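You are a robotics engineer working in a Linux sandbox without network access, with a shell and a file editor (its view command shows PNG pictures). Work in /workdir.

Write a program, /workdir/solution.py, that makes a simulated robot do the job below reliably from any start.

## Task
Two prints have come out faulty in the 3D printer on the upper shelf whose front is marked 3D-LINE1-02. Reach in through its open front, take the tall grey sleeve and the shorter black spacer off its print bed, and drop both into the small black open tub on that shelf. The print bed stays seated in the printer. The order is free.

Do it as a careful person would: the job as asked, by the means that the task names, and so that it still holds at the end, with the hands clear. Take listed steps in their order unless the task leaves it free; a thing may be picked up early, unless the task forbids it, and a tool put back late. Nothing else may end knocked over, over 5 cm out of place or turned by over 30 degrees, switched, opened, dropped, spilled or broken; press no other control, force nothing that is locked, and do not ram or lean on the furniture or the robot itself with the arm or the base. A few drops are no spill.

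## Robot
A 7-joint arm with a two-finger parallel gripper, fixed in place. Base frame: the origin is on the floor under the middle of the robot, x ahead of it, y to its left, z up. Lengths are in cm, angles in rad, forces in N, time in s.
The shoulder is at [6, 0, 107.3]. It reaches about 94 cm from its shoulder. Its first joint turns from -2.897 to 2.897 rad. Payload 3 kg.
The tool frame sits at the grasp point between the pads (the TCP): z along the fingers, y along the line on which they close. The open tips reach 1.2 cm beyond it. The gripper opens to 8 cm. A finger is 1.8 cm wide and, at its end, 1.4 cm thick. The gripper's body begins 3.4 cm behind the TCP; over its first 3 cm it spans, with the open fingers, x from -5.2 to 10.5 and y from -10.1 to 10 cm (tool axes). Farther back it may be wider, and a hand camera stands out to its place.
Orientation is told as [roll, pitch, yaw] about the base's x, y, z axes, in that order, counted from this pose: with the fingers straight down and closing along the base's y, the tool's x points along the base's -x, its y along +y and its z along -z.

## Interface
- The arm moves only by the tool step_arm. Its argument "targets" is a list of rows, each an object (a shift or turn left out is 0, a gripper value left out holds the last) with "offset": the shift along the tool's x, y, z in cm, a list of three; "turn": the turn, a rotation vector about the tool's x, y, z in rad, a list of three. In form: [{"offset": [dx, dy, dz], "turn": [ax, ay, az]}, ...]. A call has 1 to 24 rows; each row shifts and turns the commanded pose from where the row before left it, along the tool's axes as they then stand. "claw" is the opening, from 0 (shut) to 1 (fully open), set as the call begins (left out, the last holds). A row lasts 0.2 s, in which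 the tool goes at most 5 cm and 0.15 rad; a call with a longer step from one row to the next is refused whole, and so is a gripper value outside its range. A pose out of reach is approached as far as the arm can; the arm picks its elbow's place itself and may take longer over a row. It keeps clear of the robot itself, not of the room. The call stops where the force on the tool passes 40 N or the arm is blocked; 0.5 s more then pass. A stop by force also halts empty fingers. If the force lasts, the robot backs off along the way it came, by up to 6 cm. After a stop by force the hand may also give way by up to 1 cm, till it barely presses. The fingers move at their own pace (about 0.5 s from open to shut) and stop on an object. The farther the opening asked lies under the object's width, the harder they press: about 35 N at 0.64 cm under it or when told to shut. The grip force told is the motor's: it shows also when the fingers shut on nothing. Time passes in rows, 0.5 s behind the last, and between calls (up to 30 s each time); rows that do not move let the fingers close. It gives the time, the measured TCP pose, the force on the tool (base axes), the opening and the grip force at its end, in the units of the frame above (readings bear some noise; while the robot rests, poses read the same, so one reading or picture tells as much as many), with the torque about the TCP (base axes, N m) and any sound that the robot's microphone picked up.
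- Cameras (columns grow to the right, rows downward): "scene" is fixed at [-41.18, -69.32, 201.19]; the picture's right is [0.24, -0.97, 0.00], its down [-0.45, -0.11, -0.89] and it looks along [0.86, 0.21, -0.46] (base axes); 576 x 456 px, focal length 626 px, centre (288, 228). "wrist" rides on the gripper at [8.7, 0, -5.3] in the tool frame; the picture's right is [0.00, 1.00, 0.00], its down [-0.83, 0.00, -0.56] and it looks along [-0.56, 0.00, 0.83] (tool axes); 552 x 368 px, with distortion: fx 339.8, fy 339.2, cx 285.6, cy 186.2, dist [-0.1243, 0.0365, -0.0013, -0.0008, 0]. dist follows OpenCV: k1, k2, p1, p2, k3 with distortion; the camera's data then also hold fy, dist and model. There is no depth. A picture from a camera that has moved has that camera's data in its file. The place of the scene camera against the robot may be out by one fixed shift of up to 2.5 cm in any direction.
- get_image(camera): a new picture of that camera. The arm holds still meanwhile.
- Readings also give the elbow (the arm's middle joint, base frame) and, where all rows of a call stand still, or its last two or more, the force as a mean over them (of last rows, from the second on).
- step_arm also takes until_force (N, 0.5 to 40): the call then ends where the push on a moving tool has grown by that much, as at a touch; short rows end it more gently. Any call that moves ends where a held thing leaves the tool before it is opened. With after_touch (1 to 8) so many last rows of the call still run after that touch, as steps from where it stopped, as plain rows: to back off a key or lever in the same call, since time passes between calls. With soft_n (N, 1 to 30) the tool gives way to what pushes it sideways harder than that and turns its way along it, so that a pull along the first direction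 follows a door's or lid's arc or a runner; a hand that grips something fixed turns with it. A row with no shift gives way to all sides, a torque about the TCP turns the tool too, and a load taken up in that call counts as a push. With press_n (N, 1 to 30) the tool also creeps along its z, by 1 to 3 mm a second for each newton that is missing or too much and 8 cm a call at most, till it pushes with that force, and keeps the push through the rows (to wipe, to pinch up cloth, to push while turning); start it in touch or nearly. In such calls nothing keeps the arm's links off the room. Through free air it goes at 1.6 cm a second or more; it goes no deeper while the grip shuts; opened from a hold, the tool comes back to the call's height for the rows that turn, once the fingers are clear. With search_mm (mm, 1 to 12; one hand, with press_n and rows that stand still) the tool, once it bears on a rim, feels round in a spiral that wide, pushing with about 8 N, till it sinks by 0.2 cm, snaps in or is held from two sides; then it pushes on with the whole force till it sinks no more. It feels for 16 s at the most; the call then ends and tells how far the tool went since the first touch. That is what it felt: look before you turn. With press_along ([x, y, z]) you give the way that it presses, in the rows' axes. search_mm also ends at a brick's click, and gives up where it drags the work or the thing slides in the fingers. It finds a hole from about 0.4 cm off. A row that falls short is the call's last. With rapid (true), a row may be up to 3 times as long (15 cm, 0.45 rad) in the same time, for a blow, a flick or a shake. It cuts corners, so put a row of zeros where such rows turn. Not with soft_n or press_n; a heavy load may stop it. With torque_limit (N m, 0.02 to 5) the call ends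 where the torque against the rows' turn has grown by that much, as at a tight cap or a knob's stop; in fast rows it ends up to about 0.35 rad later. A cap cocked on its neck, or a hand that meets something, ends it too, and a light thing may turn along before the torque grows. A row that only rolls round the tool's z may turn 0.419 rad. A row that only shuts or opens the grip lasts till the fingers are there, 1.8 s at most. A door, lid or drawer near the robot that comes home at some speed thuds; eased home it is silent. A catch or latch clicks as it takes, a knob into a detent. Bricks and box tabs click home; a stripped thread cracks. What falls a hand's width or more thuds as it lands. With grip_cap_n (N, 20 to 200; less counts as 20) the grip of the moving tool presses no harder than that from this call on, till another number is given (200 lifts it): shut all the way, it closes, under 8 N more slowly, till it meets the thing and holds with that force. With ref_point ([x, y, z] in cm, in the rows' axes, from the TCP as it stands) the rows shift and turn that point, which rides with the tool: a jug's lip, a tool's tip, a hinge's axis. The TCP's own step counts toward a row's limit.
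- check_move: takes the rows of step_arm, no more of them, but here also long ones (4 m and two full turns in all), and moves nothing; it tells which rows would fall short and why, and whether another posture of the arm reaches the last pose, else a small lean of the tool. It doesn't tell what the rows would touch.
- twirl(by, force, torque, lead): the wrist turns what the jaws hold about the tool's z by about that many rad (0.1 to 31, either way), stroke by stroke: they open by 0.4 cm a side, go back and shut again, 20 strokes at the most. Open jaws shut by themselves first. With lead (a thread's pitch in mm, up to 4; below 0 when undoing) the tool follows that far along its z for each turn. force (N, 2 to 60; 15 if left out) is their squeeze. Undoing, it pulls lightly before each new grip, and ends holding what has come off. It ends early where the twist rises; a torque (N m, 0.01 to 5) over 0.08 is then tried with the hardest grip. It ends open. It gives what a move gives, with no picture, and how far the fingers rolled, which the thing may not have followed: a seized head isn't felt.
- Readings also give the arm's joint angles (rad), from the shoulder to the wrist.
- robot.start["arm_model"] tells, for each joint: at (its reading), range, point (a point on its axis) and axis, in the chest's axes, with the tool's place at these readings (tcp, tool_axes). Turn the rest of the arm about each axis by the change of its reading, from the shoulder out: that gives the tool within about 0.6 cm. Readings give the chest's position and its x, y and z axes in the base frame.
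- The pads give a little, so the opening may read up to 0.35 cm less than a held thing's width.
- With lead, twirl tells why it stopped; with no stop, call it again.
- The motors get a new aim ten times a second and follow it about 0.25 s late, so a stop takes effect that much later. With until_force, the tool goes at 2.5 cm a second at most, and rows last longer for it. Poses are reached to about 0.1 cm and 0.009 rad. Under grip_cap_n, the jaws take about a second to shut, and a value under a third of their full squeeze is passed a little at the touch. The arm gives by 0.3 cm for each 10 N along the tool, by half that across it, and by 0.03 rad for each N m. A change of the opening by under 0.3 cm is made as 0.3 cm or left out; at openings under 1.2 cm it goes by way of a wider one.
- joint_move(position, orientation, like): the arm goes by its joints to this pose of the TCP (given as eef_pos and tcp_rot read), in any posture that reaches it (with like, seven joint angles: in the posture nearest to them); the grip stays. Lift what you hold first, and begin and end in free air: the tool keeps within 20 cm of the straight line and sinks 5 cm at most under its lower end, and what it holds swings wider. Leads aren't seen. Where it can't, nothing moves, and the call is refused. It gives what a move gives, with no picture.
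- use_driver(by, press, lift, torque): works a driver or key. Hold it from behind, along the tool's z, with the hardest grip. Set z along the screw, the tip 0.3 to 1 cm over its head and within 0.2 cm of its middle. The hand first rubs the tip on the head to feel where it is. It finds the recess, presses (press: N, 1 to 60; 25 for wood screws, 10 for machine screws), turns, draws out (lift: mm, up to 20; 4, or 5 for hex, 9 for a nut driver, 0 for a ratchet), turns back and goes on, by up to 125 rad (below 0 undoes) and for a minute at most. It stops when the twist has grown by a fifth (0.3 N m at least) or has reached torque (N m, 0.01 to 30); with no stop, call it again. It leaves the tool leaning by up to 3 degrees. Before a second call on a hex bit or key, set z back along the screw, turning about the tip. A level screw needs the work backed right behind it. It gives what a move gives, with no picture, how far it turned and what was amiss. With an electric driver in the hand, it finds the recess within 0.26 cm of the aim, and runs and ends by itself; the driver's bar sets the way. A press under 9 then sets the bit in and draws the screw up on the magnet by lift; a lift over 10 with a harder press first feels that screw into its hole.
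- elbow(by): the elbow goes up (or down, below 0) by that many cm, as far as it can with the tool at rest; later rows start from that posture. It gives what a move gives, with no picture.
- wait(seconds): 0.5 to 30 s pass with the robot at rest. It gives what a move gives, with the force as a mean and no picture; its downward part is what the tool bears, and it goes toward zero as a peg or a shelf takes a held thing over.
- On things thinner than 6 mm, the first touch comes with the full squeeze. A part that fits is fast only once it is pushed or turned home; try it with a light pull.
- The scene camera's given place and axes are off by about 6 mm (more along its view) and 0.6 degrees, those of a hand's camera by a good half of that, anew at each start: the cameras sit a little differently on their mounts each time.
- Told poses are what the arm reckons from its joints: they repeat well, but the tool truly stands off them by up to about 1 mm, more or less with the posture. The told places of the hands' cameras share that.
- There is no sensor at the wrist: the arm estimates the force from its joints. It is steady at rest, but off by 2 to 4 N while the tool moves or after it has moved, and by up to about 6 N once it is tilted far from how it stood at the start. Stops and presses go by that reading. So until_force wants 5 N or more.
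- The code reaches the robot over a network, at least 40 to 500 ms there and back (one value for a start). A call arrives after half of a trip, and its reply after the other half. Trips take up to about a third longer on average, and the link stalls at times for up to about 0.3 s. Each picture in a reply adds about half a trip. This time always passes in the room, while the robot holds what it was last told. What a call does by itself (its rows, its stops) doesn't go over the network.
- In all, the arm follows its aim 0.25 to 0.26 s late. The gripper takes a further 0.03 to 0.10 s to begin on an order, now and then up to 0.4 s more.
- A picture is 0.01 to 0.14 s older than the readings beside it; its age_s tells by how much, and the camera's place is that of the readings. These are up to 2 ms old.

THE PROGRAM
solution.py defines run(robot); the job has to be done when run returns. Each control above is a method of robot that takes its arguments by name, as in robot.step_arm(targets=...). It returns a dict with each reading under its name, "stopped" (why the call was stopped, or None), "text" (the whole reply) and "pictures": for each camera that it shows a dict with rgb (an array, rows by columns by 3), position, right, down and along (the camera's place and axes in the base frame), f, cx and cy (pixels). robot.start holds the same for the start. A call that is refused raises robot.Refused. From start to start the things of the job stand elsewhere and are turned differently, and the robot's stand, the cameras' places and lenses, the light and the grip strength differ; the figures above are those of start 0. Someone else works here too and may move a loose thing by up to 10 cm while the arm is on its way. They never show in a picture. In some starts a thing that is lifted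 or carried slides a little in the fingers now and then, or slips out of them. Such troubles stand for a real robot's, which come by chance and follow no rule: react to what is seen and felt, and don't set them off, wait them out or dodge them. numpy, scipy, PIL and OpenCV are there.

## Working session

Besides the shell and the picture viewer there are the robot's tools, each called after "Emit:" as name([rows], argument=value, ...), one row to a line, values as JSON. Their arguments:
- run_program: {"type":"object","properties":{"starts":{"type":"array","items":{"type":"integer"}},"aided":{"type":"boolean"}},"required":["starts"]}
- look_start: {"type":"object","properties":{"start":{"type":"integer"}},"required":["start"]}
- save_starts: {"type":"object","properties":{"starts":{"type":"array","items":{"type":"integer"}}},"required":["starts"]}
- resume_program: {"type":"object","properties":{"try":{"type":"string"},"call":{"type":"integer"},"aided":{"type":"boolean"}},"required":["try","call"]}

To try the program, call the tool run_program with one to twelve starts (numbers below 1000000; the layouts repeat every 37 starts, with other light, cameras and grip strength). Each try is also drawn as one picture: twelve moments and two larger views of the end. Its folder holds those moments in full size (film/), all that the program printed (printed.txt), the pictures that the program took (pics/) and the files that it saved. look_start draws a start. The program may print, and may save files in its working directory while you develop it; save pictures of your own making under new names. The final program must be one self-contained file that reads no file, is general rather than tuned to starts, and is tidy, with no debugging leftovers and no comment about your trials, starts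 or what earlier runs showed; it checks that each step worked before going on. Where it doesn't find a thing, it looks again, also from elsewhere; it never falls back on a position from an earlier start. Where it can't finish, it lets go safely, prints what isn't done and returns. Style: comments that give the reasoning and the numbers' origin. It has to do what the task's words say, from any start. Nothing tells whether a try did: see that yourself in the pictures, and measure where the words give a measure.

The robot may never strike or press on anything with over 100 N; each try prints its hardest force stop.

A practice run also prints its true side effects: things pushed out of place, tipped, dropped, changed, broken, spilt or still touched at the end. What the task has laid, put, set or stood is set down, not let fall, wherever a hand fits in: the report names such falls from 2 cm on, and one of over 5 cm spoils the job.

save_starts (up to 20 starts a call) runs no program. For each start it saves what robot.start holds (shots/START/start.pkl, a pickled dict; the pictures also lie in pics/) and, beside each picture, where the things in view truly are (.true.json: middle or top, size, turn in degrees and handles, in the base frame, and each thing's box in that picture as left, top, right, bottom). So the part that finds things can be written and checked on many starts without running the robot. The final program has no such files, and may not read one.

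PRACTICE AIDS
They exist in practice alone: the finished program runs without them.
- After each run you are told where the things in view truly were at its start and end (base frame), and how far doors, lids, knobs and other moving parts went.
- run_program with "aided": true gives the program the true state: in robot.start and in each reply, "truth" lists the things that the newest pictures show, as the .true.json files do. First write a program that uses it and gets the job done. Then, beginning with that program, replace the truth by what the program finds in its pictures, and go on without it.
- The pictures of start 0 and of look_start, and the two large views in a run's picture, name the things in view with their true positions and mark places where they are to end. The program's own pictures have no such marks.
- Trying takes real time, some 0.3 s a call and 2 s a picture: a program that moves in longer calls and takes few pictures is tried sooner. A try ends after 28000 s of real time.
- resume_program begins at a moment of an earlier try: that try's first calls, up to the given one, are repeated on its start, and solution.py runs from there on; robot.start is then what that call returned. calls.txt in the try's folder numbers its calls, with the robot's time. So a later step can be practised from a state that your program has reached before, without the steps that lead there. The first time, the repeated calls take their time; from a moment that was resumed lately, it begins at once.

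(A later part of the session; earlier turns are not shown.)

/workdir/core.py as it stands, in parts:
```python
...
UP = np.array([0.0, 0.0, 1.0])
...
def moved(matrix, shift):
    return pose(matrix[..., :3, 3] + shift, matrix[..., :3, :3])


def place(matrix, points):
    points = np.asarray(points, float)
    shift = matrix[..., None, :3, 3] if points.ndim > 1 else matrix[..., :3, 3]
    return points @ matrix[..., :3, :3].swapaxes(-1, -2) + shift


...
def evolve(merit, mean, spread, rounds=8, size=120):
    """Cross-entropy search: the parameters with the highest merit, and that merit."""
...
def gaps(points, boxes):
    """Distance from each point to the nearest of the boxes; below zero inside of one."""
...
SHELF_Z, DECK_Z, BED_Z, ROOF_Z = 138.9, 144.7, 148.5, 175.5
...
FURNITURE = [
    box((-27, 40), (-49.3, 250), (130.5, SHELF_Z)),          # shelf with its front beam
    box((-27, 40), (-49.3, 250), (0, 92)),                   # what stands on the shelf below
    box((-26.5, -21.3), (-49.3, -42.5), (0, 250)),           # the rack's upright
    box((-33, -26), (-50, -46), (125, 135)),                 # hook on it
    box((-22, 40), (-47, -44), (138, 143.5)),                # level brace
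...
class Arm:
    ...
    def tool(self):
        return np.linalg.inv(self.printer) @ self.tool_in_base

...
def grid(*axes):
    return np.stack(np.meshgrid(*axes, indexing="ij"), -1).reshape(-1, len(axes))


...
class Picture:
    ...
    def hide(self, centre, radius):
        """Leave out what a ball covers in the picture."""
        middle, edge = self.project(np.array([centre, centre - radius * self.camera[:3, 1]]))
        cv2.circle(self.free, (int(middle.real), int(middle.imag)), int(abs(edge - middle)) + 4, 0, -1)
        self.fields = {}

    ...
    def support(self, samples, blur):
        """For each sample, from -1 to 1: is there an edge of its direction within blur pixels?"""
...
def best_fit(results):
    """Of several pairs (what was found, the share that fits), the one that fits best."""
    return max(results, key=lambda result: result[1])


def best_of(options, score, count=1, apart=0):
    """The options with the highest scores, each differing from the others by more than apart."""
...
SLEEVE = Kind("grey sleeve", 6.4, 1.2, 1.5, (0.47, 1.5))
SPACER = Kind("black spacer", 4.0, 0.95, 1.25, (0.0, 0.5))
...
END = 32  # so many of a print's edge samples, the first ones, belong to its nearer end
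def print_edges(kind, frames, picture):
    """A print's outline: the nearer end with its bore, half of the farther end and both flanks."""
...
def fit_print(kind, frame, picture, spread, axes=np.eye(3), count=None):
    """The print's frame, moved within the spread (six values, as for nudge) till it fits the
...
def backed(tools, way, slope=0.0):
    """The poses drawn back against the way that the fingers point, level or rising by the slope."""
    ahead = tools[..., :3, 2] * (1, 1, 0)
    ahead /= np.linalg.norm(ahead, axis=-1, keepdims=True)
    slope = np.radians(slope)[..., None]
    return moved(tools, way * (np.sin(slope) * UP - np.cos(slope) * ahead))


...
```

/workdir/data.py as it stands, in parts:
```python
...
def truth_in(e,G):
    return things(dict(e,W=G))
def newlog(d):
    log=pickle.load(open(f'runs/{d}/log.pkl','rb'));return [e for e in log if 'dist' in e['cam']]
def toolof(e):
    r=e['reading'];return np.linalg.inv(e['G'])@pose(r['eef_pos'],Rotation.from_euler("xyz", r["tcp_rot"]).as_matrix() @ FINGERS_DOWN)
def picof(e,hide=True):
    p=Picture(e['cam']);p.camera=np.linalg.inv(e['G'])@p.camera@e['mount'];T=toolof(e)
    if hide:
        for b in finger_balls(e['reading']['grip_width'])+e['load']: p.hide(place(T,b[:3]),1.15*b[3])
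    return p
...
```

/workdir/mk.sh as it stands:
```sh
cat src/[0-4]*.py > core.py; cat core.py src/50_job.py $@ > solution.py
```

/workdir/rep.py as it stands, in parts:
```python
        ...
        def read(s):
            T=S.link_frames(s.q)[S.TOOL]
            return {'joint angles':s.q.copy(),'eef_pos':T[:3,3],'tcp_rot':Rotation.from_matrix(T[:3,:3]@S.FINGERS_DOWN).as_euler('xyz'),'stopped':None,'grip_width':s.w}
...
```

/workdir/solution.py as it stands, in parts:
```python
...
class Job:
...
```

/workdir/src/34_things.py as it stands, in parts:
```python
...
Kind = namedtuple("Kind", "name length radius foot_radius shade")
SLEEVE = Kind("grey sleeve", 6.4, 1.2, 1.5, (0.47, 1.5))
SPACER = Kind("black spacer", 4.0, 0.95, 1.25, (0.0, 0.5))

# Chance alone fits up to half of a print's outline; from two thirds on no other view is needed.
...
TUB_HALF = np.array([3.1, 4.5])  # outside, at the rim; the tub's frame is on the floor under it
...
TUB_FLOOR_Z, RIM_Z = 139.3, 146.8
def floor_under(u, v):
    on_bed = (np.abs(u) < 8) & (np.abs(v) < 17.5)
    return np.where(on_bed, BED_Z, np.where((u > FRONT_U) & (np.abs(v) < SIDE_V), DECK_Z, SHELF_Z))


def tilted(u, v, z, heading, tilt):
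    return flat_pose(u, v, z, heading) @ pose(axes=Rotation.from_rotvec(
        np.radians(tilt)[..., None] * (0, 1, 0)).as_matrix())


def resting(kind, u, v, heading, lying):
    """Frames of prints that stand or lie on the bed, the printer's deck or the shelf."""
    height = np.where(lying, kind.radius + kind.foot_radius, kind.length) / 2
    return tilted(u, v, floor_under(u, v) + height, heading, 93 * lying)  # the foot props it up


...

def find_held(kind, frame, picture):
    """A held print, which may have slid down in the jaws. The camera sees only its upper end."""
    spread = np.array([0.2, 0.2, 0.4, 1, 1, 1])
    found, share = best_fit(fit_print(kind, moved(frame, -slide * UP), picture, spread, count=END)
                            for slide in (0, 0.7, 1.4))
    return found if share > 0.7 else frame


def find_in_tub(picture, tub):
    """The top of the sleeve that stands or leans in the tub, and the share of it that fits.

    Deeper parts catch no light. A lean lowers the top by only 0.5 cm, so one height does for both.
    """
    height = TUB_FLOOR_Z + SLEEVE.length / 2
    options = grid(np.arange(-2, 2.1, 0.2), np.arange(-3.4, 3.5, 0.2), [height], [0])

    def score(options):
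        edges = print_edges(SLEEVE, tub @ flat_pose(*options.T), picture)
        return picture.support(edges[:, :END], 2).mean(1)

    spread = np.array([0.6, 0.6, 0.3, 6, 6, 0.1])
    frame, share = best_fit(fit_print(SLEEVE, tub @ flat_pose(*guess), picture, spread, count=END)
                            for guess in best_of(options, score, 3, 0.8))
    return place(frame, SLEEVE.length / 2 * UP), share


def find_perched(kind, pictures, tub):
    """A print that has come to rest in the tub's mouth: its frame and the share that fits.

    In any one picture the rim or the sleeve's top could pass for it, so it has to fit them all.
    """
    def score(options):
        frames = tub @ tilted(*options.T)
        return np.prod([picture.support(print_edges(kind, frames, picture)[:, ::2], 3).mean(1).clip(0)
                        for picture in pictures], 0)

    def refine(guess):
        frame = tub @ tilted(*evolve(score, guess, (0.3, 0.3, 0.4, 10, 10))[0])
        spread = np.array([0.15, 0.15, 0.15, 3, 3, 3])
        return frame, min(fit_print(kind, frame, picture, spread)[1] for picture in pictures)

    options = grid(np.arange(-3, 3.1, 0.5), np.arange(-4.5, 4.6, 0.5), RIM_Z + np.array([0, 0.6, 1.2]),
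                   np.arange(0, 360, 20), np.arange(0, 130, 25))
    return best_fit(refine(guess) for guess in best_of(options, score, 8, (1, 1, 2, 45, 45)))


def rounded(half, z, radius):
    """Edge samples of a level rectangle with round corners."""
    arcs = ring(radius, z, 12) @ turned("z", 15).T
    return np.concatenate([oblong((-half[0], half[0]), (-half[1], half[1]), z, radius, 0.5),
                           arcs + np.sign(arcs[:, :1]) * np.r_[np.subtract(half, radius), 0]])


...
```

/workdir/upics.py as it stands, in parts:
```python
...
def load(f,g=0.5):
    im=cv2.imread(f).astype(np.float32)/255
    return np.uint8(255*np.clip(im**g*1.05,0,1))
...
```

View /workdir/view/s.png

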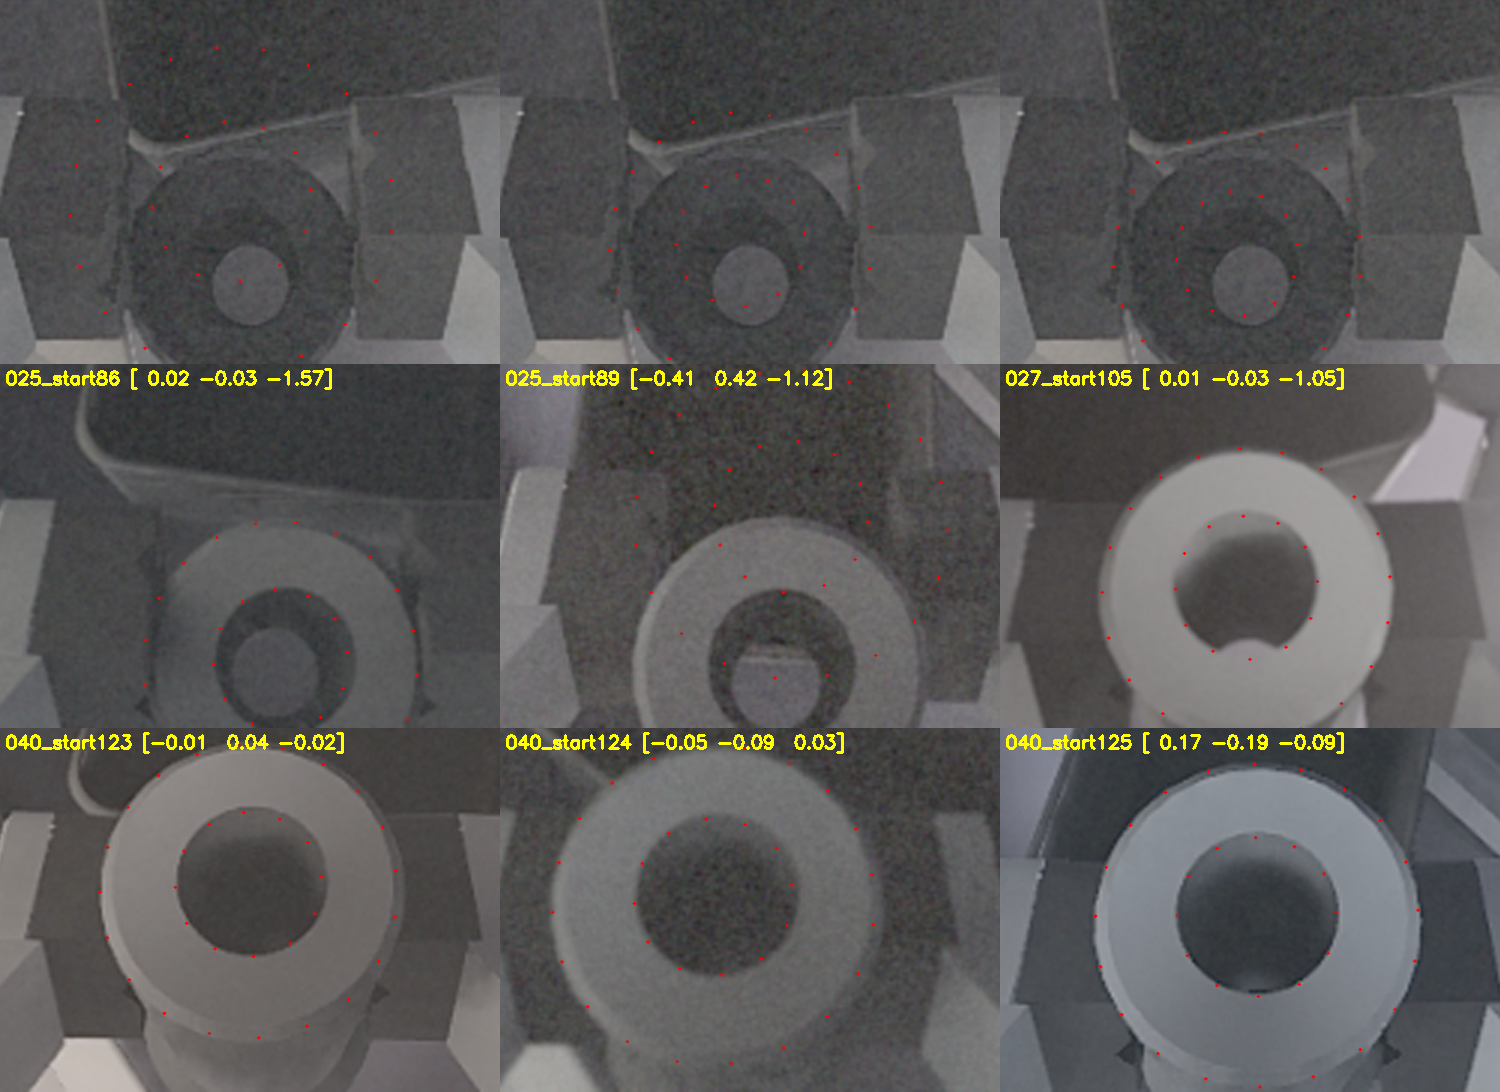

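```bash
cd /workdir && cat > t75.py <<'E'
from data import *
import time
np.set_printoptions(suppress=True,precision=1,linewidth=200)
C=pickle.load(open('held.pkl','rb'))
C.append(('044_start214',9,newlog('044_start214')[9],'grey sleeve',np.array([0,0,-3.7]),4))
def find2(kind,frame,picture,tool):
    ahead=backed(tool,-1)[:3,3]-tool[:3,3]
    def frames(options): return moved(frame,options[...,:1]*ahead-options[...,1:]*UP)
    def score(options): return picture.support(print_edges(kind,frames(options),picture)[:,:END],4).mean(1)
    options=grid(np.arange(-1,1.1,0.1),np.arange(-0.6,0.7*kind.length,0.2))
    spread=np.array([0.2,0.2,0.4,1,1,1])
    same=fit_print(kind,frame,picture,spread,count=END)
    res=[fit_print(kind,frames(g),picture,spread,count=END) for g in best_of(options,score,4,(0.25,0.7))]
    return same,best_fit(res)
n=0
for d,i,e,name,err,t in C:
    kind=SLEEVE if 'sleeve' in name else SPACER
    p=picof(e,False);T=toolof(e);f=T@e['held'][1];true=f[:3,3]+err
    (a,sa),(b,sb)=find2(kind,f,p,T)
    ea,eb=np.linalg.norm(a[:3,3]-true),np.linalg.norm(b[:3,3]-true)
    if np.linalg.norm(err)>0.45 or sa<0.75 or eb>0.45: print(d,i,name[-6:],'tilt',t,'true',err,f'| same {sa:.2f} e{ea:.1f} | best {sb:.2f} e{eb:.1f}',(b-f)[:3,3])
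    else: n+=1
print(n,'plain')
E
OMP_NUM_THREADS=1 python t75.py
```

```text
021_start38 21 spacer tilt 3 true [ 0.1 -0.1 -0. ] | same 0.79 e0.2 | best 0.38 e0.8 [ 0.4 -0.3 -0.8]
021_start39 14 sleeve tilt 4 true [-0.1  0.1 -0. ] | same 0.70 e0.2 | best 0.87 e0.1 [0.  0.1 0.1]
021_start39 21 spacer tilt 9 true [-0.1  0.1  0.1] | same 0.66 e0.2 | best 0.66 e0.5 [ 0.1 -0.1 -0.4]
021_start40 20 spacer tilt 2 true [-0.2 -0.   0. ] | same 0.44 e0.1 | best 0.49 e0.3 [-0.1 -0.1  0.3]
021_start41 14 spacer tilt 5 true [-0.1  0.1  0. ] | same 0.50 e0.1 | best 0.52 e0.5 [-0.   0.1 -0.4]
021_start42 20 spacer tilt 13 true [-0.  0.  0.] | same 0.60 e0.1 | best 0.60 e0.1 [ 0.  -0.   0.1]
021_start44 22 spacer tilt 3 true [-0.1  0.  -0. ] | same 0.54 e0.2 | best 0.59 e0.3 [-0.1  0.   0.3]
021_start47 14 spacer tilt 8 true [ 0.  -0.1 -0. ] | same 0.72 e0.1 | best 0.75 e0.2 [-0.   0.  -0.2]
021_start48 22 spacer tilt 9 true [-0.   0.1  0. ] | same 0.53 e0.2 | best 0.53 e0.2 [-0.1  0.1  0.2]
025_start41 22 spacer tilt 6 true [ 0.   0.2 -0. ] | same 0.56 e0.1 | best 0.56 e0.1 [0.1 0.1 0. ]
025_start43 9 sleeve tilt 3 true [-0.1 -0.2  0. ] | same 1.00 e0.1 | best 0.48 e0.8 [ 0.1 -0.2 -0.7]
025_start43 17 spacer tilt 3 true [-0.5  0.4 -0.7] | same 0.27 e0.8 | best 0.53 e1.0 [-0.3  0.2 -1.7]
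025_start47 14 sleeve tilt 68 true [-0.2 -0.4  0. ] | same 0.00 e0.4 | best 0.00 e0.9 [ 0.3 -0.9 -0.6]
025_start51 9 sleeve tilt 8 true [ 0.1 -0.  -0.7] | same 0.90 e0.2 | best 0.94 e0.1 [ 0.1 -0.1 -0.7]
025_start86 14 sleeve tilt 3 true [ 0.  -0.  -1.6] | same 0.52 e0.9 | best 0.81 e0.2 [-0.1 -0.1 -1.4]
025_start86 15 sleeve tilt 3 true [0.  0.  0.1] | same 0.83 e0.2 | best 0.80 e0.5 [ 0.  -0.1 -0.4]
025_start88 23 spacer tilt 75 true [-0.2  0.2 -0. ] | same 0.00 e0.3 | best 0.52 e2.9 [ 0.5 -0.4 -2.7]
025_start89 9 sleeve tilt 1 true [-0.4  0.4 -1.1] | same 0.14 e1.3 | best 0.91 e0.5 [-0.7  0.7 -0.9]
025_start89 17 spacer tilt 6 true [ 0.1  0.  -0. ] | same 0.47 e0.3 | best 0.45 e0.4 [-0.   0.1  0.3]
025_start90 9 sleeve tilt 17 true [ 0.   0.3 -0.8] | same 0.21 e1.0 | best 0.96 e0.2 [-0.1  0.4 -0.6]
025_start90 15 spacer tilt 3 true [ 0.  -0.1 -0.4] | same 0.64 e0.3 | best 0.69 e0.1 [ 0.   0.1 -0.4]
025_start91 14 sleeve tilt 122 true [ 0.1 -0.  -0. ] | same 0.00 e0.1 | best 0.00 e0.6 [ 0.1 -0.5 -0.4]
025_start91 22 spacer tilt 3 true [-0.   0.  -0.1] | same 0.74 e0.1 | best 0.80 e0.1 [-0.1  0.  -0. ]
025_start92 19 spacer tilt 1 true [ 0.3 -0.3 -0.7] | same 0.29 e1.1 | best 0.51 e0.8 [-0.   0.  -1.3]
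027_start100 18 spacer tilt 3 true [ 0.2  0.  -0.1] | same 0.59 e0.2 | best 0.62 e0.1 [ 0.1 -0.   0. ]
027_start102 17 spacer tilt 1 true [ 0.  -0.  -0.2] | same 0.71 e0.3 | best 0.83 e0.6 [-0.1  0.1  0.4]
027_start103 15 spacer tilt 1 true [ 0.1 -0.1  0. ] | same 0.66 e0.2 | best 0.64 e0.6 [-0.  -0.2 -0.6]
027_start104 9 sleeve tilt 8 true [ 0.1 -0.  -0.5] | same 0.97 e0.2 | best 0.97 e0.1 [-0.   0.1 -0.4]
027_start104 16 spacer tilt 5 true [-0.   0.   0.1] | same 0.67 e0.0 | best 0.68 e0.2 [-0.   0.   0.3]
027_start105 9 sleeve tilt 5 true [ 0. -0. -1.] | same 0.81 e0.3 | best 0.93 e0.1 [-0.   0.1 -1. ]
027_start105 16 spacer tilt 1 true [-0.   0.1 -0. ] | same 0.74 e0.1 | best 0.87 e0.1 [-0.1  0.1 -0.1]
027_start107 23 spacer tilt 1 true [ 0.  -0.1  0.1] | same 0.66 e0.1 | best 0.66 e0.3 [ 0.  -0.   0.4]
027_start108 23 spacer tilt 4 true [-0.  -0.   0.2] | same 0.82 e0.2 | best 0.33 e1.9 [-0.2  0.2 -1.7]
027_start109 15 spacer tilt 2 true [ 0.1  0.  -0.1] | same 0.67 e0.2 | best 0.67 e0.3 [-0.   0.1  0.2]
027_start110 9 sleeve tilt 4 true [ 0.1 -0.  -0.6] | same 0.97 e0.2 | best 0.94 e0.2 [ 0.1  0.  -0.8]
027_start110 17 spacer tilt 4 true [ 0.1 -0.   0. ] | same 0.70 e0.2 | best 0.72 e0.5 [ 0.1  0.1 -0.4]
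027_start111 15 spacer tilt 5 true [ 0.1 -0.   0. ] | same 0.72 e0.2 | best 0.85 e0.5 [ 0.  -0.1 -0.4]
028_start115 15 spacer tilt 5 true [-0.1 -0.  -0. ] | same 0.54 e0.2 | best 0.61 e0.2 [ 0.  -0.  -0.2]
028_start122 15 spacer tilt 2 true [-0.1  0.1 -0. ] | same 0.57 e0.2 | best 0.61 e0.6 [ 0.  -0.  -0.6]
028_start127 16 spacer tilt 2 true [-0.   0.  -0.1] | same 0.64 e0.2 | best 0.73 e0.4 [ 0.  -0.1 -0.4]
028_start141 18 spacer tilt 1 true [-0.1  0.  -0. ] | same 0.68 e0.3 | best 0.77 e0.3 [0.  0.1 0.2]
028_start145 15 spacer tilt 3 true [-0.1 -0.1  0. ] | same 0.68 e0.2 | best 0.68 e0.3 [-0.1  0.1  0.2]
028_start153 15 spacer tilt 6 true [-0.1  0.1  0.1] | same 0.79 e0.2 | best 0.66 e0.9 [ 0.  -0.  -0.8]
028_start185 9 sleeve tilt 5 true [ 0.1  0.1 -0.5] | same 1.00 e0.2 | best 1.00 e0.2 [ 0.  -0.  -0.4]
028_start185 15 spacer tilt 5 true [-0.1  0.1 -0. ] | same 0.83 e0.1 | best 0.83 e0.5 [ 0.1 -0.1 -0.4]
029_start112 20 spacer tilt 4 true [-0.1 -0.   0.1] | same 0.73 e0.1 | best 0.73 e0.2 [-0.  -0.  -0.1]
029_start113 17 spacer tilt 4 true [-0.1  0.1 -0. ] | same 0.69 e0.0 | best 0.75 e0.1 [-0.   0.1  0.1]
029_start113 18 spacer tilt 5 true [-0.1  0.   0.6] | same 0.55 e0.6 | best 0.55 e0.6 [-0.  -0.   0.1]
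029_start118 17 spacer tilt 4 true [-0.  0. -0.] | same 0.75 e0.3 | best 0.75 e0.3 [0.  0.  0.2]
029_start119 18 spacer tilt 1 true [-0.1 -0.1  0. ] | same 0.70 e0.2 | best 0.68 e0.1 [-0.  -0.1  0.1]
039_start120 18 spacer tilt 3 true [-0.   0.   0.1] | same 0.75 e0.2 | best 0.86 e0.4 [-0.  -0.  -0.4]
040_start123 17 spacer tilt 2 true [-0.1  0.1 -0. ] | same 0.75 e0.2 | best 0.81 e0.3 [-0.1  0.2  0.2]
040_start124 16 spacer tilt 0 true [-0.  -0.   0.2] | same 0.52 e0.2 | best 0.52 e0.2 [0.  0.1 0.3]
040_start128 15 spacer tilt 1 true [0.1 0.1 0. ] | same 0.74 e0.2 | best 0.71 e0.2 [ 0.  -0.   0.2]
040_start129 9 sleeve tilt 4 true [-0.1 -0.  -0.6] | same 0.90 e0.2 | best 0.96 e0.2 [-0.1  0.2 -0.6]
040_start129 19 spacer tilt 1 true [ 0.  -0.  -0.1] | same 0.75 e0.2 | best 0.81 e0.3 [ 0.   0.1 -0.3]
040_start130 17 spacer tilt 5 true [-0.1 -0.  -0. ] | same 0.66 e0.1 | best 0.69 e0.1 [-0.   0.1  0.1]
040_start131 9 sleeve tilt 6 true [-0.1  0.1 -0.8] | same 0.84 e0.2 | best 0.93 e0.2 [-0.1  0.2 -0.6]
040_start131 22 spacer tilt 2 true [0. 0. 0.] | same 0.69 e0.2 | best 0.69 e0.3 [ 0.   0.1 -0.3]
043_start201 18 spacer tilt 4 true [0.1 0.1 0. ] | same 0.53 e0.2 | best 0.58 e0.2 [ 0.2 -0.  -0.1]
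044_start214 9 sleeve tilt 4 true [ 0.   0.  -3.7] | same 0.16 e3.3 | best 0.59 e0.2 [-0.   0.2 -3.7]
74 plain
```

```bash
cd /workdir && cat dev_fall.py dev_jam.py t69.py; python - <<'E'
p='src/34_things.py'; s=open(p).read()
a=s.index("def find_held("); b=s.index("def find_in_tub(")
s=s[:a]+'''def find_held(kind, frame, picture):
    """A held print, which may have slid between the pads. The camera sees only its upper end,
    and only of a print that hangs upright."""
    if frame[2, 2] < 0.7:
        return frame
    ways = np.array([picture.camera[:3, 1], -UP])  # toward the hand, and down

    def score(options):
        edges = print_edges(kind, moved(frame, options @ ways), picture)
        return picture.support(edges[:, :END], 4).mean(1)

    options = grid(np.arange(-1.2, 1.3, 0.1), np.arange(-0.6, 0.75 * kind.length, 0.2))
    spread = np.array([0.2, 0.2, 0.4, 1, 1, 1])
    (same, share), *slid = (fit_print(kind, moved(frame, guess @ ways), picture, spread, count=END)
                            for guess in [np.zeros(2), *best_of(options, score, 4, (0.25, 0.7))])
    # Where it was, less evidence will do. Deep in the pads' shade only half of the end shows.
    return best_fit([(same, share + 0.15), *slid, (frame, 0.45)])[0]


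'''+s[b:]
a=s.index("def find_perched("); b=s.index("def rounded(")
s=s[:a]+'''def find_astray(kind, pictures, tub):
    """A print that has come to rest in the tub's mouth or by its walls, and the share that fits.

    In any one picture the rim or the sleeve's top could pass for it, so it has to fit them all.
    Options hold u, v, z, heading and tilt.
    """
    def score(options):
        frames = tilted(*options.T)
        return np.prod([picture.support(print_edges(kind, frames, picture)[:, ::2], 3).mean(1).clip(0)
                        for picture in pictures], 0)

    def refine(guess, free):
        frame = tilted(*evolve(score, guess, (0.3, 0.3, 0.4 * free, 10, 10 * free))[0])
        spread = np.array([0.15, 0.15, 0.15, 3, 3, 3])
        return frame, min(fit_print(kind, frame, picture, spread)[1] for picture in pictures)

    def spots(reach, heights):
        return place(tub, grid(*(np.arange(-half, half, 0.5) for half in TUB_HALF + reach), heights))

    def options(spots, tilts):
        turns = grid(np.arange(0, 360, 20), tilts)
        return np.c_[np.repeat(spots, len(turns), 0), np.tile(turns, (len(spots), 1))]

    perched = options(spots(0, RIM_Z + np.array([0, 0.6, 1.2])), np.arange(0, 130, 25))
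    results = [refine(guess, 1) for guess in best_of(perched, score, 8, (1, 1, 2, 45, 45))]
    for lying in (0, 1):
        around = spots(5, [resting(kind, *tub[:2, 3], 0, lying)[2, 3]])
        around = around[gaps(around, [(tub, np.r_[TUB_HALF, RIM_Z]), *FURNITURE]) > 0.5]
        guesses = best_of(options(around, [LYING * lying]), score, 3, (1, 1, 0, 45 if lying else 360, 0))
        results += [refine(guess, 0) for guess in guesses]
    return best_fit(results)


'''+s[b:]
old="    return tilted(u, v, floor_under(u, v) + height, heading, 93 * lying)  # the foot props it up\n"
new="    return tilted(u, v, floor_under(u, v) + height, heading, LYING * lying)\n"
assert old in s; s=s.replace(old,new)
old='''SPACER = Kind("black spacer", 4.0, 0.95, 1.25, (0.0, 0.5))
'''
s=s.replace(old,old+"LYING = 93  # the tilt of a lying print, which its foot ring props up\n")
open(p,'w').write(s)
p='src/50_job.py'; s=open(p).read()
s=s.replace("find_perched(","find_astray("); open(p,'w').write(s)
E
sh mk.sh devlog.py
cat > t76.py <<'E'
from data import *
from multiprocessing import Pool
import time
np.set_printoptions(suppress=True,precision=1,linewidth=200)
def one(d):
    out=[]
    try: L=newlog(d)
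    except Exception: return out
    for i,e in enumerate(L[:-1]):
        if e['tag'].startswith('check_tub') and L[i+1]['tag'].startswith('look_again<check'):
            held=[x['held'][0] for x in L[:i] if x.get('held')][-1];kind=SLEEVE if 'sleeve' in held else SPACER
            near,far,tub=picof(e),picof(L[i+1]),L[i+1]['tub']
            top,sh=find_in_tub(near,tub)
            if sh>0.5 and kind is SPACER: near.hide(top,SLEEVE.radius)
            t=time.time();f,share=find_astray(kind,[near,far],tub)
            K=truth_in(e,e['G']).get(held.split()[1]) if e['truth'] else None
            out.append((share,f'{d} {i} {held} {share:.2f} found {f[:3,3]} tilt {np.degrees(np.arccos(f[2,2])):.0f} true {K} {time.time()-t:.1f}s'))
    return out
if __name__=='__main__':
    ds=[x.split('/')[1] for x in sorted(glob.glob('runs/0[2-9]*_start*/log.pkl')) if int(x[5:8])>=25]
    R=sorted(sum(Pool(2).map(one,ds),[]),reverse=True)
    print(len(R));[print(s) for _,s in R[:12]]
E
OMP_NUM_THREADS=1 python t76.py
cat > t77.py <<'E'
from data import *
np.set_printoptions(suppress=True,precision=1,linewidth=200)
C=pickle.load(open('held.pkl','rb'))
C.append(('044_start214',9,newlog('044_start214')[9],'grey sleeve',np.array([0,0,-3.7]),4))
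for d,i,e,name,err,t in C:
    kind=SLEEVE if 'sleeve' in name else SPACER
    p=picof(e,False);T=toolof(e);f=T@e['held'][1];g=find_held(kind,f,p);ch=(g-f)[:3,3]
    if np.linalg.norm(err)>0.45 or np.linalg.norm(ch)>0.45: print(d,i,name[-6:],'true',err,'found',ch)
E
OMP_NUM_THREADS=1 python t77.py
```

```text
# ---- practice only: let the print go in mid-carry, to test the recovery
_job_run = _run
SURVEY_ONLY = False
def _run(spy):
    seed = int(abs(hash((tuple(spy.start['eef_pos']), float(np.asarray(spy.start['pictures']['wrist']['rgb'], float).sum())))) % 2**31)
    rnd = np.random.default_rng(seed)
    plan = {SLEEVE.name: rnd.uniform(-30, -12), SPACER.name: rnd.uniform(-28, -4)}
    if not SURVEY_ONLY: plan.pop(rnd.choice([SLEEVE.name, SPACER.name]))
    command = Arm.command
    def sabotage(arm, **order):
        job = spy.job
        rows = order.get('targets', [])
        if job.held and job.held[0].name in plan and 'claw' not in order and 'until_force' not in order:
            T = arm.tool
            for k, row in enumerate(rows):
                T = T @ pose(row['offset'], Rotation.from_rotvec(row['turn']).as_matrix())
                if T[1, 3] < plan[job.held[0].name]:
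                    print('SABOTAGE', job.held[0].name, T[:3, 3]); plan.pop(job.held[0].name)
                    if k > 1: command(arm, targets=rows[:k - 1])
                    command(arm, targets=rows[max(k - 1, 0):k + 3], claw=(arm.reading['grip_width'] + 0.8) / 8)
                    command(arm, targets=[{}] * 4, claw=0)
                    arm.reading = dict(arm.reading, stopped='the held thing left the tool')
                    return
        command(arm, **order)
    Arm.command = sabotage
    if not SURVEY_ONLY: return _job_run(spy)
    job = Job(spy); job.survey()
    for kind in (SLEEVE, SPACER):
        try:
            job.left = [kind]; job.sighted = {}
            job.pick(*job.choose_grip()); job.carry(); job.drop()
        except Trouble as t:
            print(t); job.recover()
            t = job.look(); tr = spy.log[-1]['truth']
            for view in job.before: job.look_again(view)
            for x in spy.log[-1]['truth'] + spy.log[-2]['truth'] + spy.log[-3]['truth']:
                p = place(np.linalg.inv(job.arm.printer), x['centre'])
                if x['name'] == 'printed sleeve' and kind is SLEEVE: job.places[SLEEVE] = pose(p)


# ---- sabotage: let the spacer go over the sleeve's edge (development only)
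_aim, _let_go, _check = Job.aim, Job.let_go, Job.check_tub
def aim(self):
    stops = _aim(self)
    if self.held[0] is SPACER and self.sleeve_top is not None and not hasattr(self, 'spoilt'):
        self.spoilt = True
        rnd = np.random.default_rng(int(self.robot.start['pictures']['scene']['rgb'].sum()))
        foot = place(stops[2] @ self.held[1], (0, 0, -2)); way = (foot - self.sleeve_top) * (1, 1, 0)
        d = rnd.uniform(0.9, 2.1); shift = way * (d / np.linalg.norm(way) - 1)
        shift[2] = max(146.1 - foot[2], 0); print('jam at', round(d, 1), shift)
        stops = [stops[0], moved(stops[1], shift), moved(stops[2], shift)]
    return stops
def let_go(self):
    self.look(); _let_go(self); self.look()
Job.aim, Job.let_go = aim, let_go
def check(self, kind):
    try: _check(self, kind)
    except Trouble as t: print('check:', t)
Job.check_tub = check
from data import *
import sys,time
from multiprocessing import Pool
np.set_printoptions(suppress=True,precision=1,linewidth=200)
def one(a):
    d,i=a;L=newlog(d);e=L[i];p=picof(e);K=truth_in(e,e['G']);tub=find_tub([p],e['tub'])
    if tub is None: return None
    kind=SLEEVE if [x for x in L[:i] if x['held']][-1]['held'][0]==SLEEVE.name else SPACER
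    sl=find_in_tub(p,tub);s=f'{d} {i} {kind.name[:4]} sl {int(sl is not None)}'
    if kind is SLEEVE and sl is not None: return None
    P=[p]+[picof(x) for x in L[i+1:i+2] if x['tag'].startswith('look_again<check')]
    if len(P)<2: return None
    if sl is not None: p.hide(place(sl,SLEEVE.length/2*UP),SLEEVE.radius)
    t=time.time();f,sh=find_perched(kind,P,tub);k=K.get('sleeve' if kind is SLEEVE else 'spacer');s2=time.time()-t
    return sh,s2,s+f' | {sh:.2f} {s2:.2f} {place(np.linalg.inv(tub),f[:3,3])} t{np.degrees(np.arccos(f[2,2])):.0f} | true {None if k is None else (place(np.linalg.inv(tub),k[0]),k[1])}'
if __name__=='__main__':
    A=[]
    for r in sys.argv[1:]:
        for d in sorted(glob.glob(f'runs/{r}*')):
            d=os.path.basename(d)
            if os.path.exists(f'runs/{d}/log.pkl'): A+=[(d,i) for i,e in enumerate(newlog(d)) if e['tag'].startswith('check_tub')]
    R=[o for o in Pool(2).imap(one,A) if o];print(len(R))
    for o in sorted(R,key=lambda o:-o[0])[:6]: print(o[2])
    print([o[2] for o in R if '027_start111' in o[2]])
72
044_start214 10 grey sleeve 0.77 found [-12.9 -36.1 142.1] tilt 0 true None 2.7s
027_start111 16 black spacer 0.71 found [-10.6 -37.8 147. ] tilt 55 true (array([-10.7, -37.8, 146.8]), 51) 2.3s
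028_start122 16 black spacer 0.64 found [-24.9 -36.3 140. ] tilt 93 true (array([-16. , -39.3, 141.3]), 0) 2.4s
027_start103 16 black spacer 0.64 found [-25.  -38.6 140. ] tilt 93 true (array([-16.9, -37.4, 141.3]), 0) 2.7s
028_start115 16 black spacer 0.61 found [-24.9 -40.7 140. ] tilt 93 true (array([-17.3, -40.6, 141.3]), 0) 2.4s
040_start131 23 black spacer 0.57 found [-21.3 -40.5 140. ] tilt 93 true (array([-16.2, -34.1, 142.9]), 28) 2.3s
028_start133 18 black spacer 0.56 found [ -0.8 -33.2 140. ] tilt 93 true (array([ -7.6, -37.8, 141.3]), 0) 2.5s
027_start105 17 black spacer 0.56 found [-24.9 -38.3 140. ] tilt 93 true (array([-15.6, -37.5, 141.3]), 0) 2.3s
027_start109 16 black spacer 0.55 found [-21.  -40.7 140. ] tilt 93 true (array([-15.8, -38.3, 141.3]), 0) 2.4s
028_start185 16 black spacer 0.54 found [ -8.1 -39.  147.9] tilt 115 true (array([ -8.7, -39.6, 141.3]), 0) 2.8s
043_start201 19 black spacer 0.53 found [-12.2 -34.  148. ] tilt 75 true (array([-12.4, -39.9, 143.3]), 21) 2.3s
044_start214 17 black spacer 0.53 found [-11.8 -32.7 140. ] tilt 93 true None 2.2s
025_start43 17 spacer true [-0.5  0.4 -0.7] found [0. 0. 0.]
025_start51 9 sleeve true [ 0.1 -0.  -0.7] found [ 0.  -0.1 -0.6]
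025_start86 14 sleeve true [ 0.  -0.  -1.6] found [-0.1 -0.1 -1.4]
025_start89 9 sleeve true [-0.4  0.4 -1.1] found [-0.7  0.7 -1. ]
025_start90 9 sleeve true [ 0.   0.3 -0.8] found [-0.1  0.4 -0.6]
025_start92 19 spacer true [ 0.3 -0.3 -0.7] found [-0.   0.  -1.5]
027_start104 9 sleeve true [ 0.1 -0.  -0.5] found [-0.   0.1 -0.4]
027_start105 9 sleeve true [ 0. -0. -1.] found [-0.   0.1 -0.8]
027_start110 9 sleeve true [ 0.1 -0.  -0.6] found [ 0.1  0.1 -0.7]
028_start185 9 sleeve true [ 0.1  0.1 -0.5] found [ 0.  -0.  -0.4]
029_start113 18 spacer true [-0.1  0.   0.6] found [-0.  -0.   0.1]
040_start129 9 sleeve true [-0.1 -0.  -0.6] found [-0.1  0.2 -0.6]
040_start131 9 sleeve true [-0.1  0.1 -0.8] found [-0.   0.2 -0.5]
044_start214 9 sleeve true [ 0.   0.  -3.7] found [-0.   0.2 -3.7]
```

```bash
cd /workdir && python - <<'E'
p='src/34_things.py'; s=open(p).read()
a=s.index("def find_astray("); b=s.index("def rounded(")
s=s[:a]+'''def find_astray(kind, pictures, tub):
    """A print that is caught in the tub's mouth or stands by its walls, and the share that fits.

    In any one picture the rim or the sleeve's top could pass for it, so it has to fit them all.
    Options hold u, v, z, heading and tilt.
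    """
    def score(options):
        frames = tilted(*options.T)
        return np.prod([picture.support(print_edges(kind, frames, picture)[:, ::2], 3).mean(1).clip(0)
                        for picture in pictures], 0)

    def refine(guess, spread):
        frame = tilted(*evolve(score, guess, spread)[0])
        play = np.array([0.15, 0.15, 0.15, 3, 3, 3])
        return frame, min(fit_print(kind, frame, picture, play)[1] for picture in pictures)

    def around(reach, *more):
        options = grid(*(np.arange(-half, half, 0.5) for half in TUB_HALF + reach), *more)
        return np.c_[place(tub, options[:, :3]), options[:, 3:]]

    caught = around(0, RIM_Z + np.array([0, 0.6, 1.2]), np.arange(0, 360, 20), np.arange(0, 130, 25))
    beside = around(5, [SHELF_Z + kind.length / 2], [0], [0])
    beside = beside[gaps(beside[:, :3], [(tub, np.r_[TUB_HALF, RIM_Z]), *FURNITURE]) > 0.5]
    return best_fit(refine(guess, spread)
                    for options, spread in ((caught, (0.3, 0.3, 0.4, 10, 10)), (beside, (0.3, 0.3, 0, 0, 0)))
                    for guess in best_of(options, score, 8, (1, 1, 2, 45, 45)))


'''+s[b:]
s=s.replace("heading, LYING * lying)\n","heading, 93 * lying)  # the foot props it up\n").replace("LYING = 93  # the tilt of a lying print, which its foot ring props up\n","")
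open(p,'w').write(s)
E
sh mk.sh devlog.py;  awk 'length>108 {print FILENAME": "FNR": "length}' src/*.py; OMP_NUM_THREADS=1 python t76.py
```

```text
src/34_things.py: 235: 109
72
044_start214 10 grey sleeve 0.77 found [-12.9 -36.1 142.1] tilt 0 true None 2.5s
027_start111 16 black spacer 0.71 found [-10.6 -37.8 147. ] tilt 55 true (array([-10.7, -37.8, 146.8]), 51) 2.1s
028_start185 16 black spacer 0.54 found [ -8.1 -39.  147.9] tilt 115 true (array([ -8.7, -39.6, 141.3]), 0) 2.2s
043_start201 19 black spacer 0.53 found [-12.2 -34.  148. ] tilt 75 true (array([-12.4, -39.9, 143.3]), 21) 2.0s
040_start123 18 black spacer 0.53 found [-10.2 -32.1 146.1] tilt 47 true (array([-12.3, -36.5, 141.3]), 0) 2.2s
029_start118 20 black spacer 0.52 found [-10.9 -37.4 146.3] tilt 95 true (array([-15.2, -35.7, 140.6]), 101) 2.1s
040_start129 20 black spacer 0.51 found [-16.8 -33.8 147.4] tilt 75 true (array([-14. , -34.4, 143. ]), 36) 2.2s
025_start90 16 black spacer 0.50 found [-12.3 -34.7 147.2] tilt 95 true (array([-11.8, -36.4, 141.3]), 0) 2.3s
039_start120 19 black spacer 0.50 found [-10.4 -34.8 147.4] tilt 107 true (array([-15.7, -34.8, 143. ]), 27) 2.2s
027_start104 17 black spacer 0.49 found [-10.8 -34.6 146.9] tilt 101 true (array([-13.2, -39.7, 141.3]), 0) 2.1s
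025_start86 22 black spacer 0.49 found [-10.4 -32.7 147.3] tilt 75 true (array([-11.9, -35.5, 141.3]), 0) 2.1s
025_start85 21 black spacer 0.48 found [-11.4 -35.7 146. ] tilt 41 true (array([-13.8, -39. , 141.3]), 0) 2.1s
```

```bash
cd /workdir && python - <<'E'
p='src/34_things.py'; s=open(p).read()
old='''    return best_fit(refine(guess, spread)
                    for options, spread in ((caught, (0.3, 0.3, 0.4, 10, 10)), (beside, (0.3, 0.3, 0, 0, 0)))
'''
new='''    searches = (caught, (0.3, 0.3, 0.4, 10, 10)), (beside, (0.3, 0.3, 0, 0, 0))
    return best_fit(refine(guess, spread) for options, spread in searches
'''
assert old in s; s=s.replace(old,new); open(p,'w').write(s)
E
cat > dev_miss.py <<'E'


# ---- sabotage: let one print go before the tub (development only)
_aim = Job.aim
def aim(self):
    stops = _aim(self)
    rnd = np.random.default_rng(int(self.robot.start['pictures']['scene']['rgb'].sum()))
    kind = [SLEEVE, SPACER][rnd.integers(2)]
    if self.held[0] is kind and not hasattr(self, 'spoilt'):
        self.spoilt = True
        for back in np.arange(0, 14, 0.25):
            T = backed(stops[2], back)
            if gaps((T @ self.held[1])[None, :3, 3], [(self.tub, np.r_[TUB_HALF, 200])])[0] > kind.foot_radius + 0.5: break
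        T = moved(T, (stops[0] - T)[2, 3] * UP); low = moved(T, -4 * UP)
        print('miss', kind.name, back, (low @ self.held[1])[:3, 3])
        stops = [stops[0], T, low]
    return stops
Job.aim = aim
E
sh mk.sh devlog.py dev_miss.py; python names.py solution.py | grep -v "unused local"
```

```text
unused globals []
```

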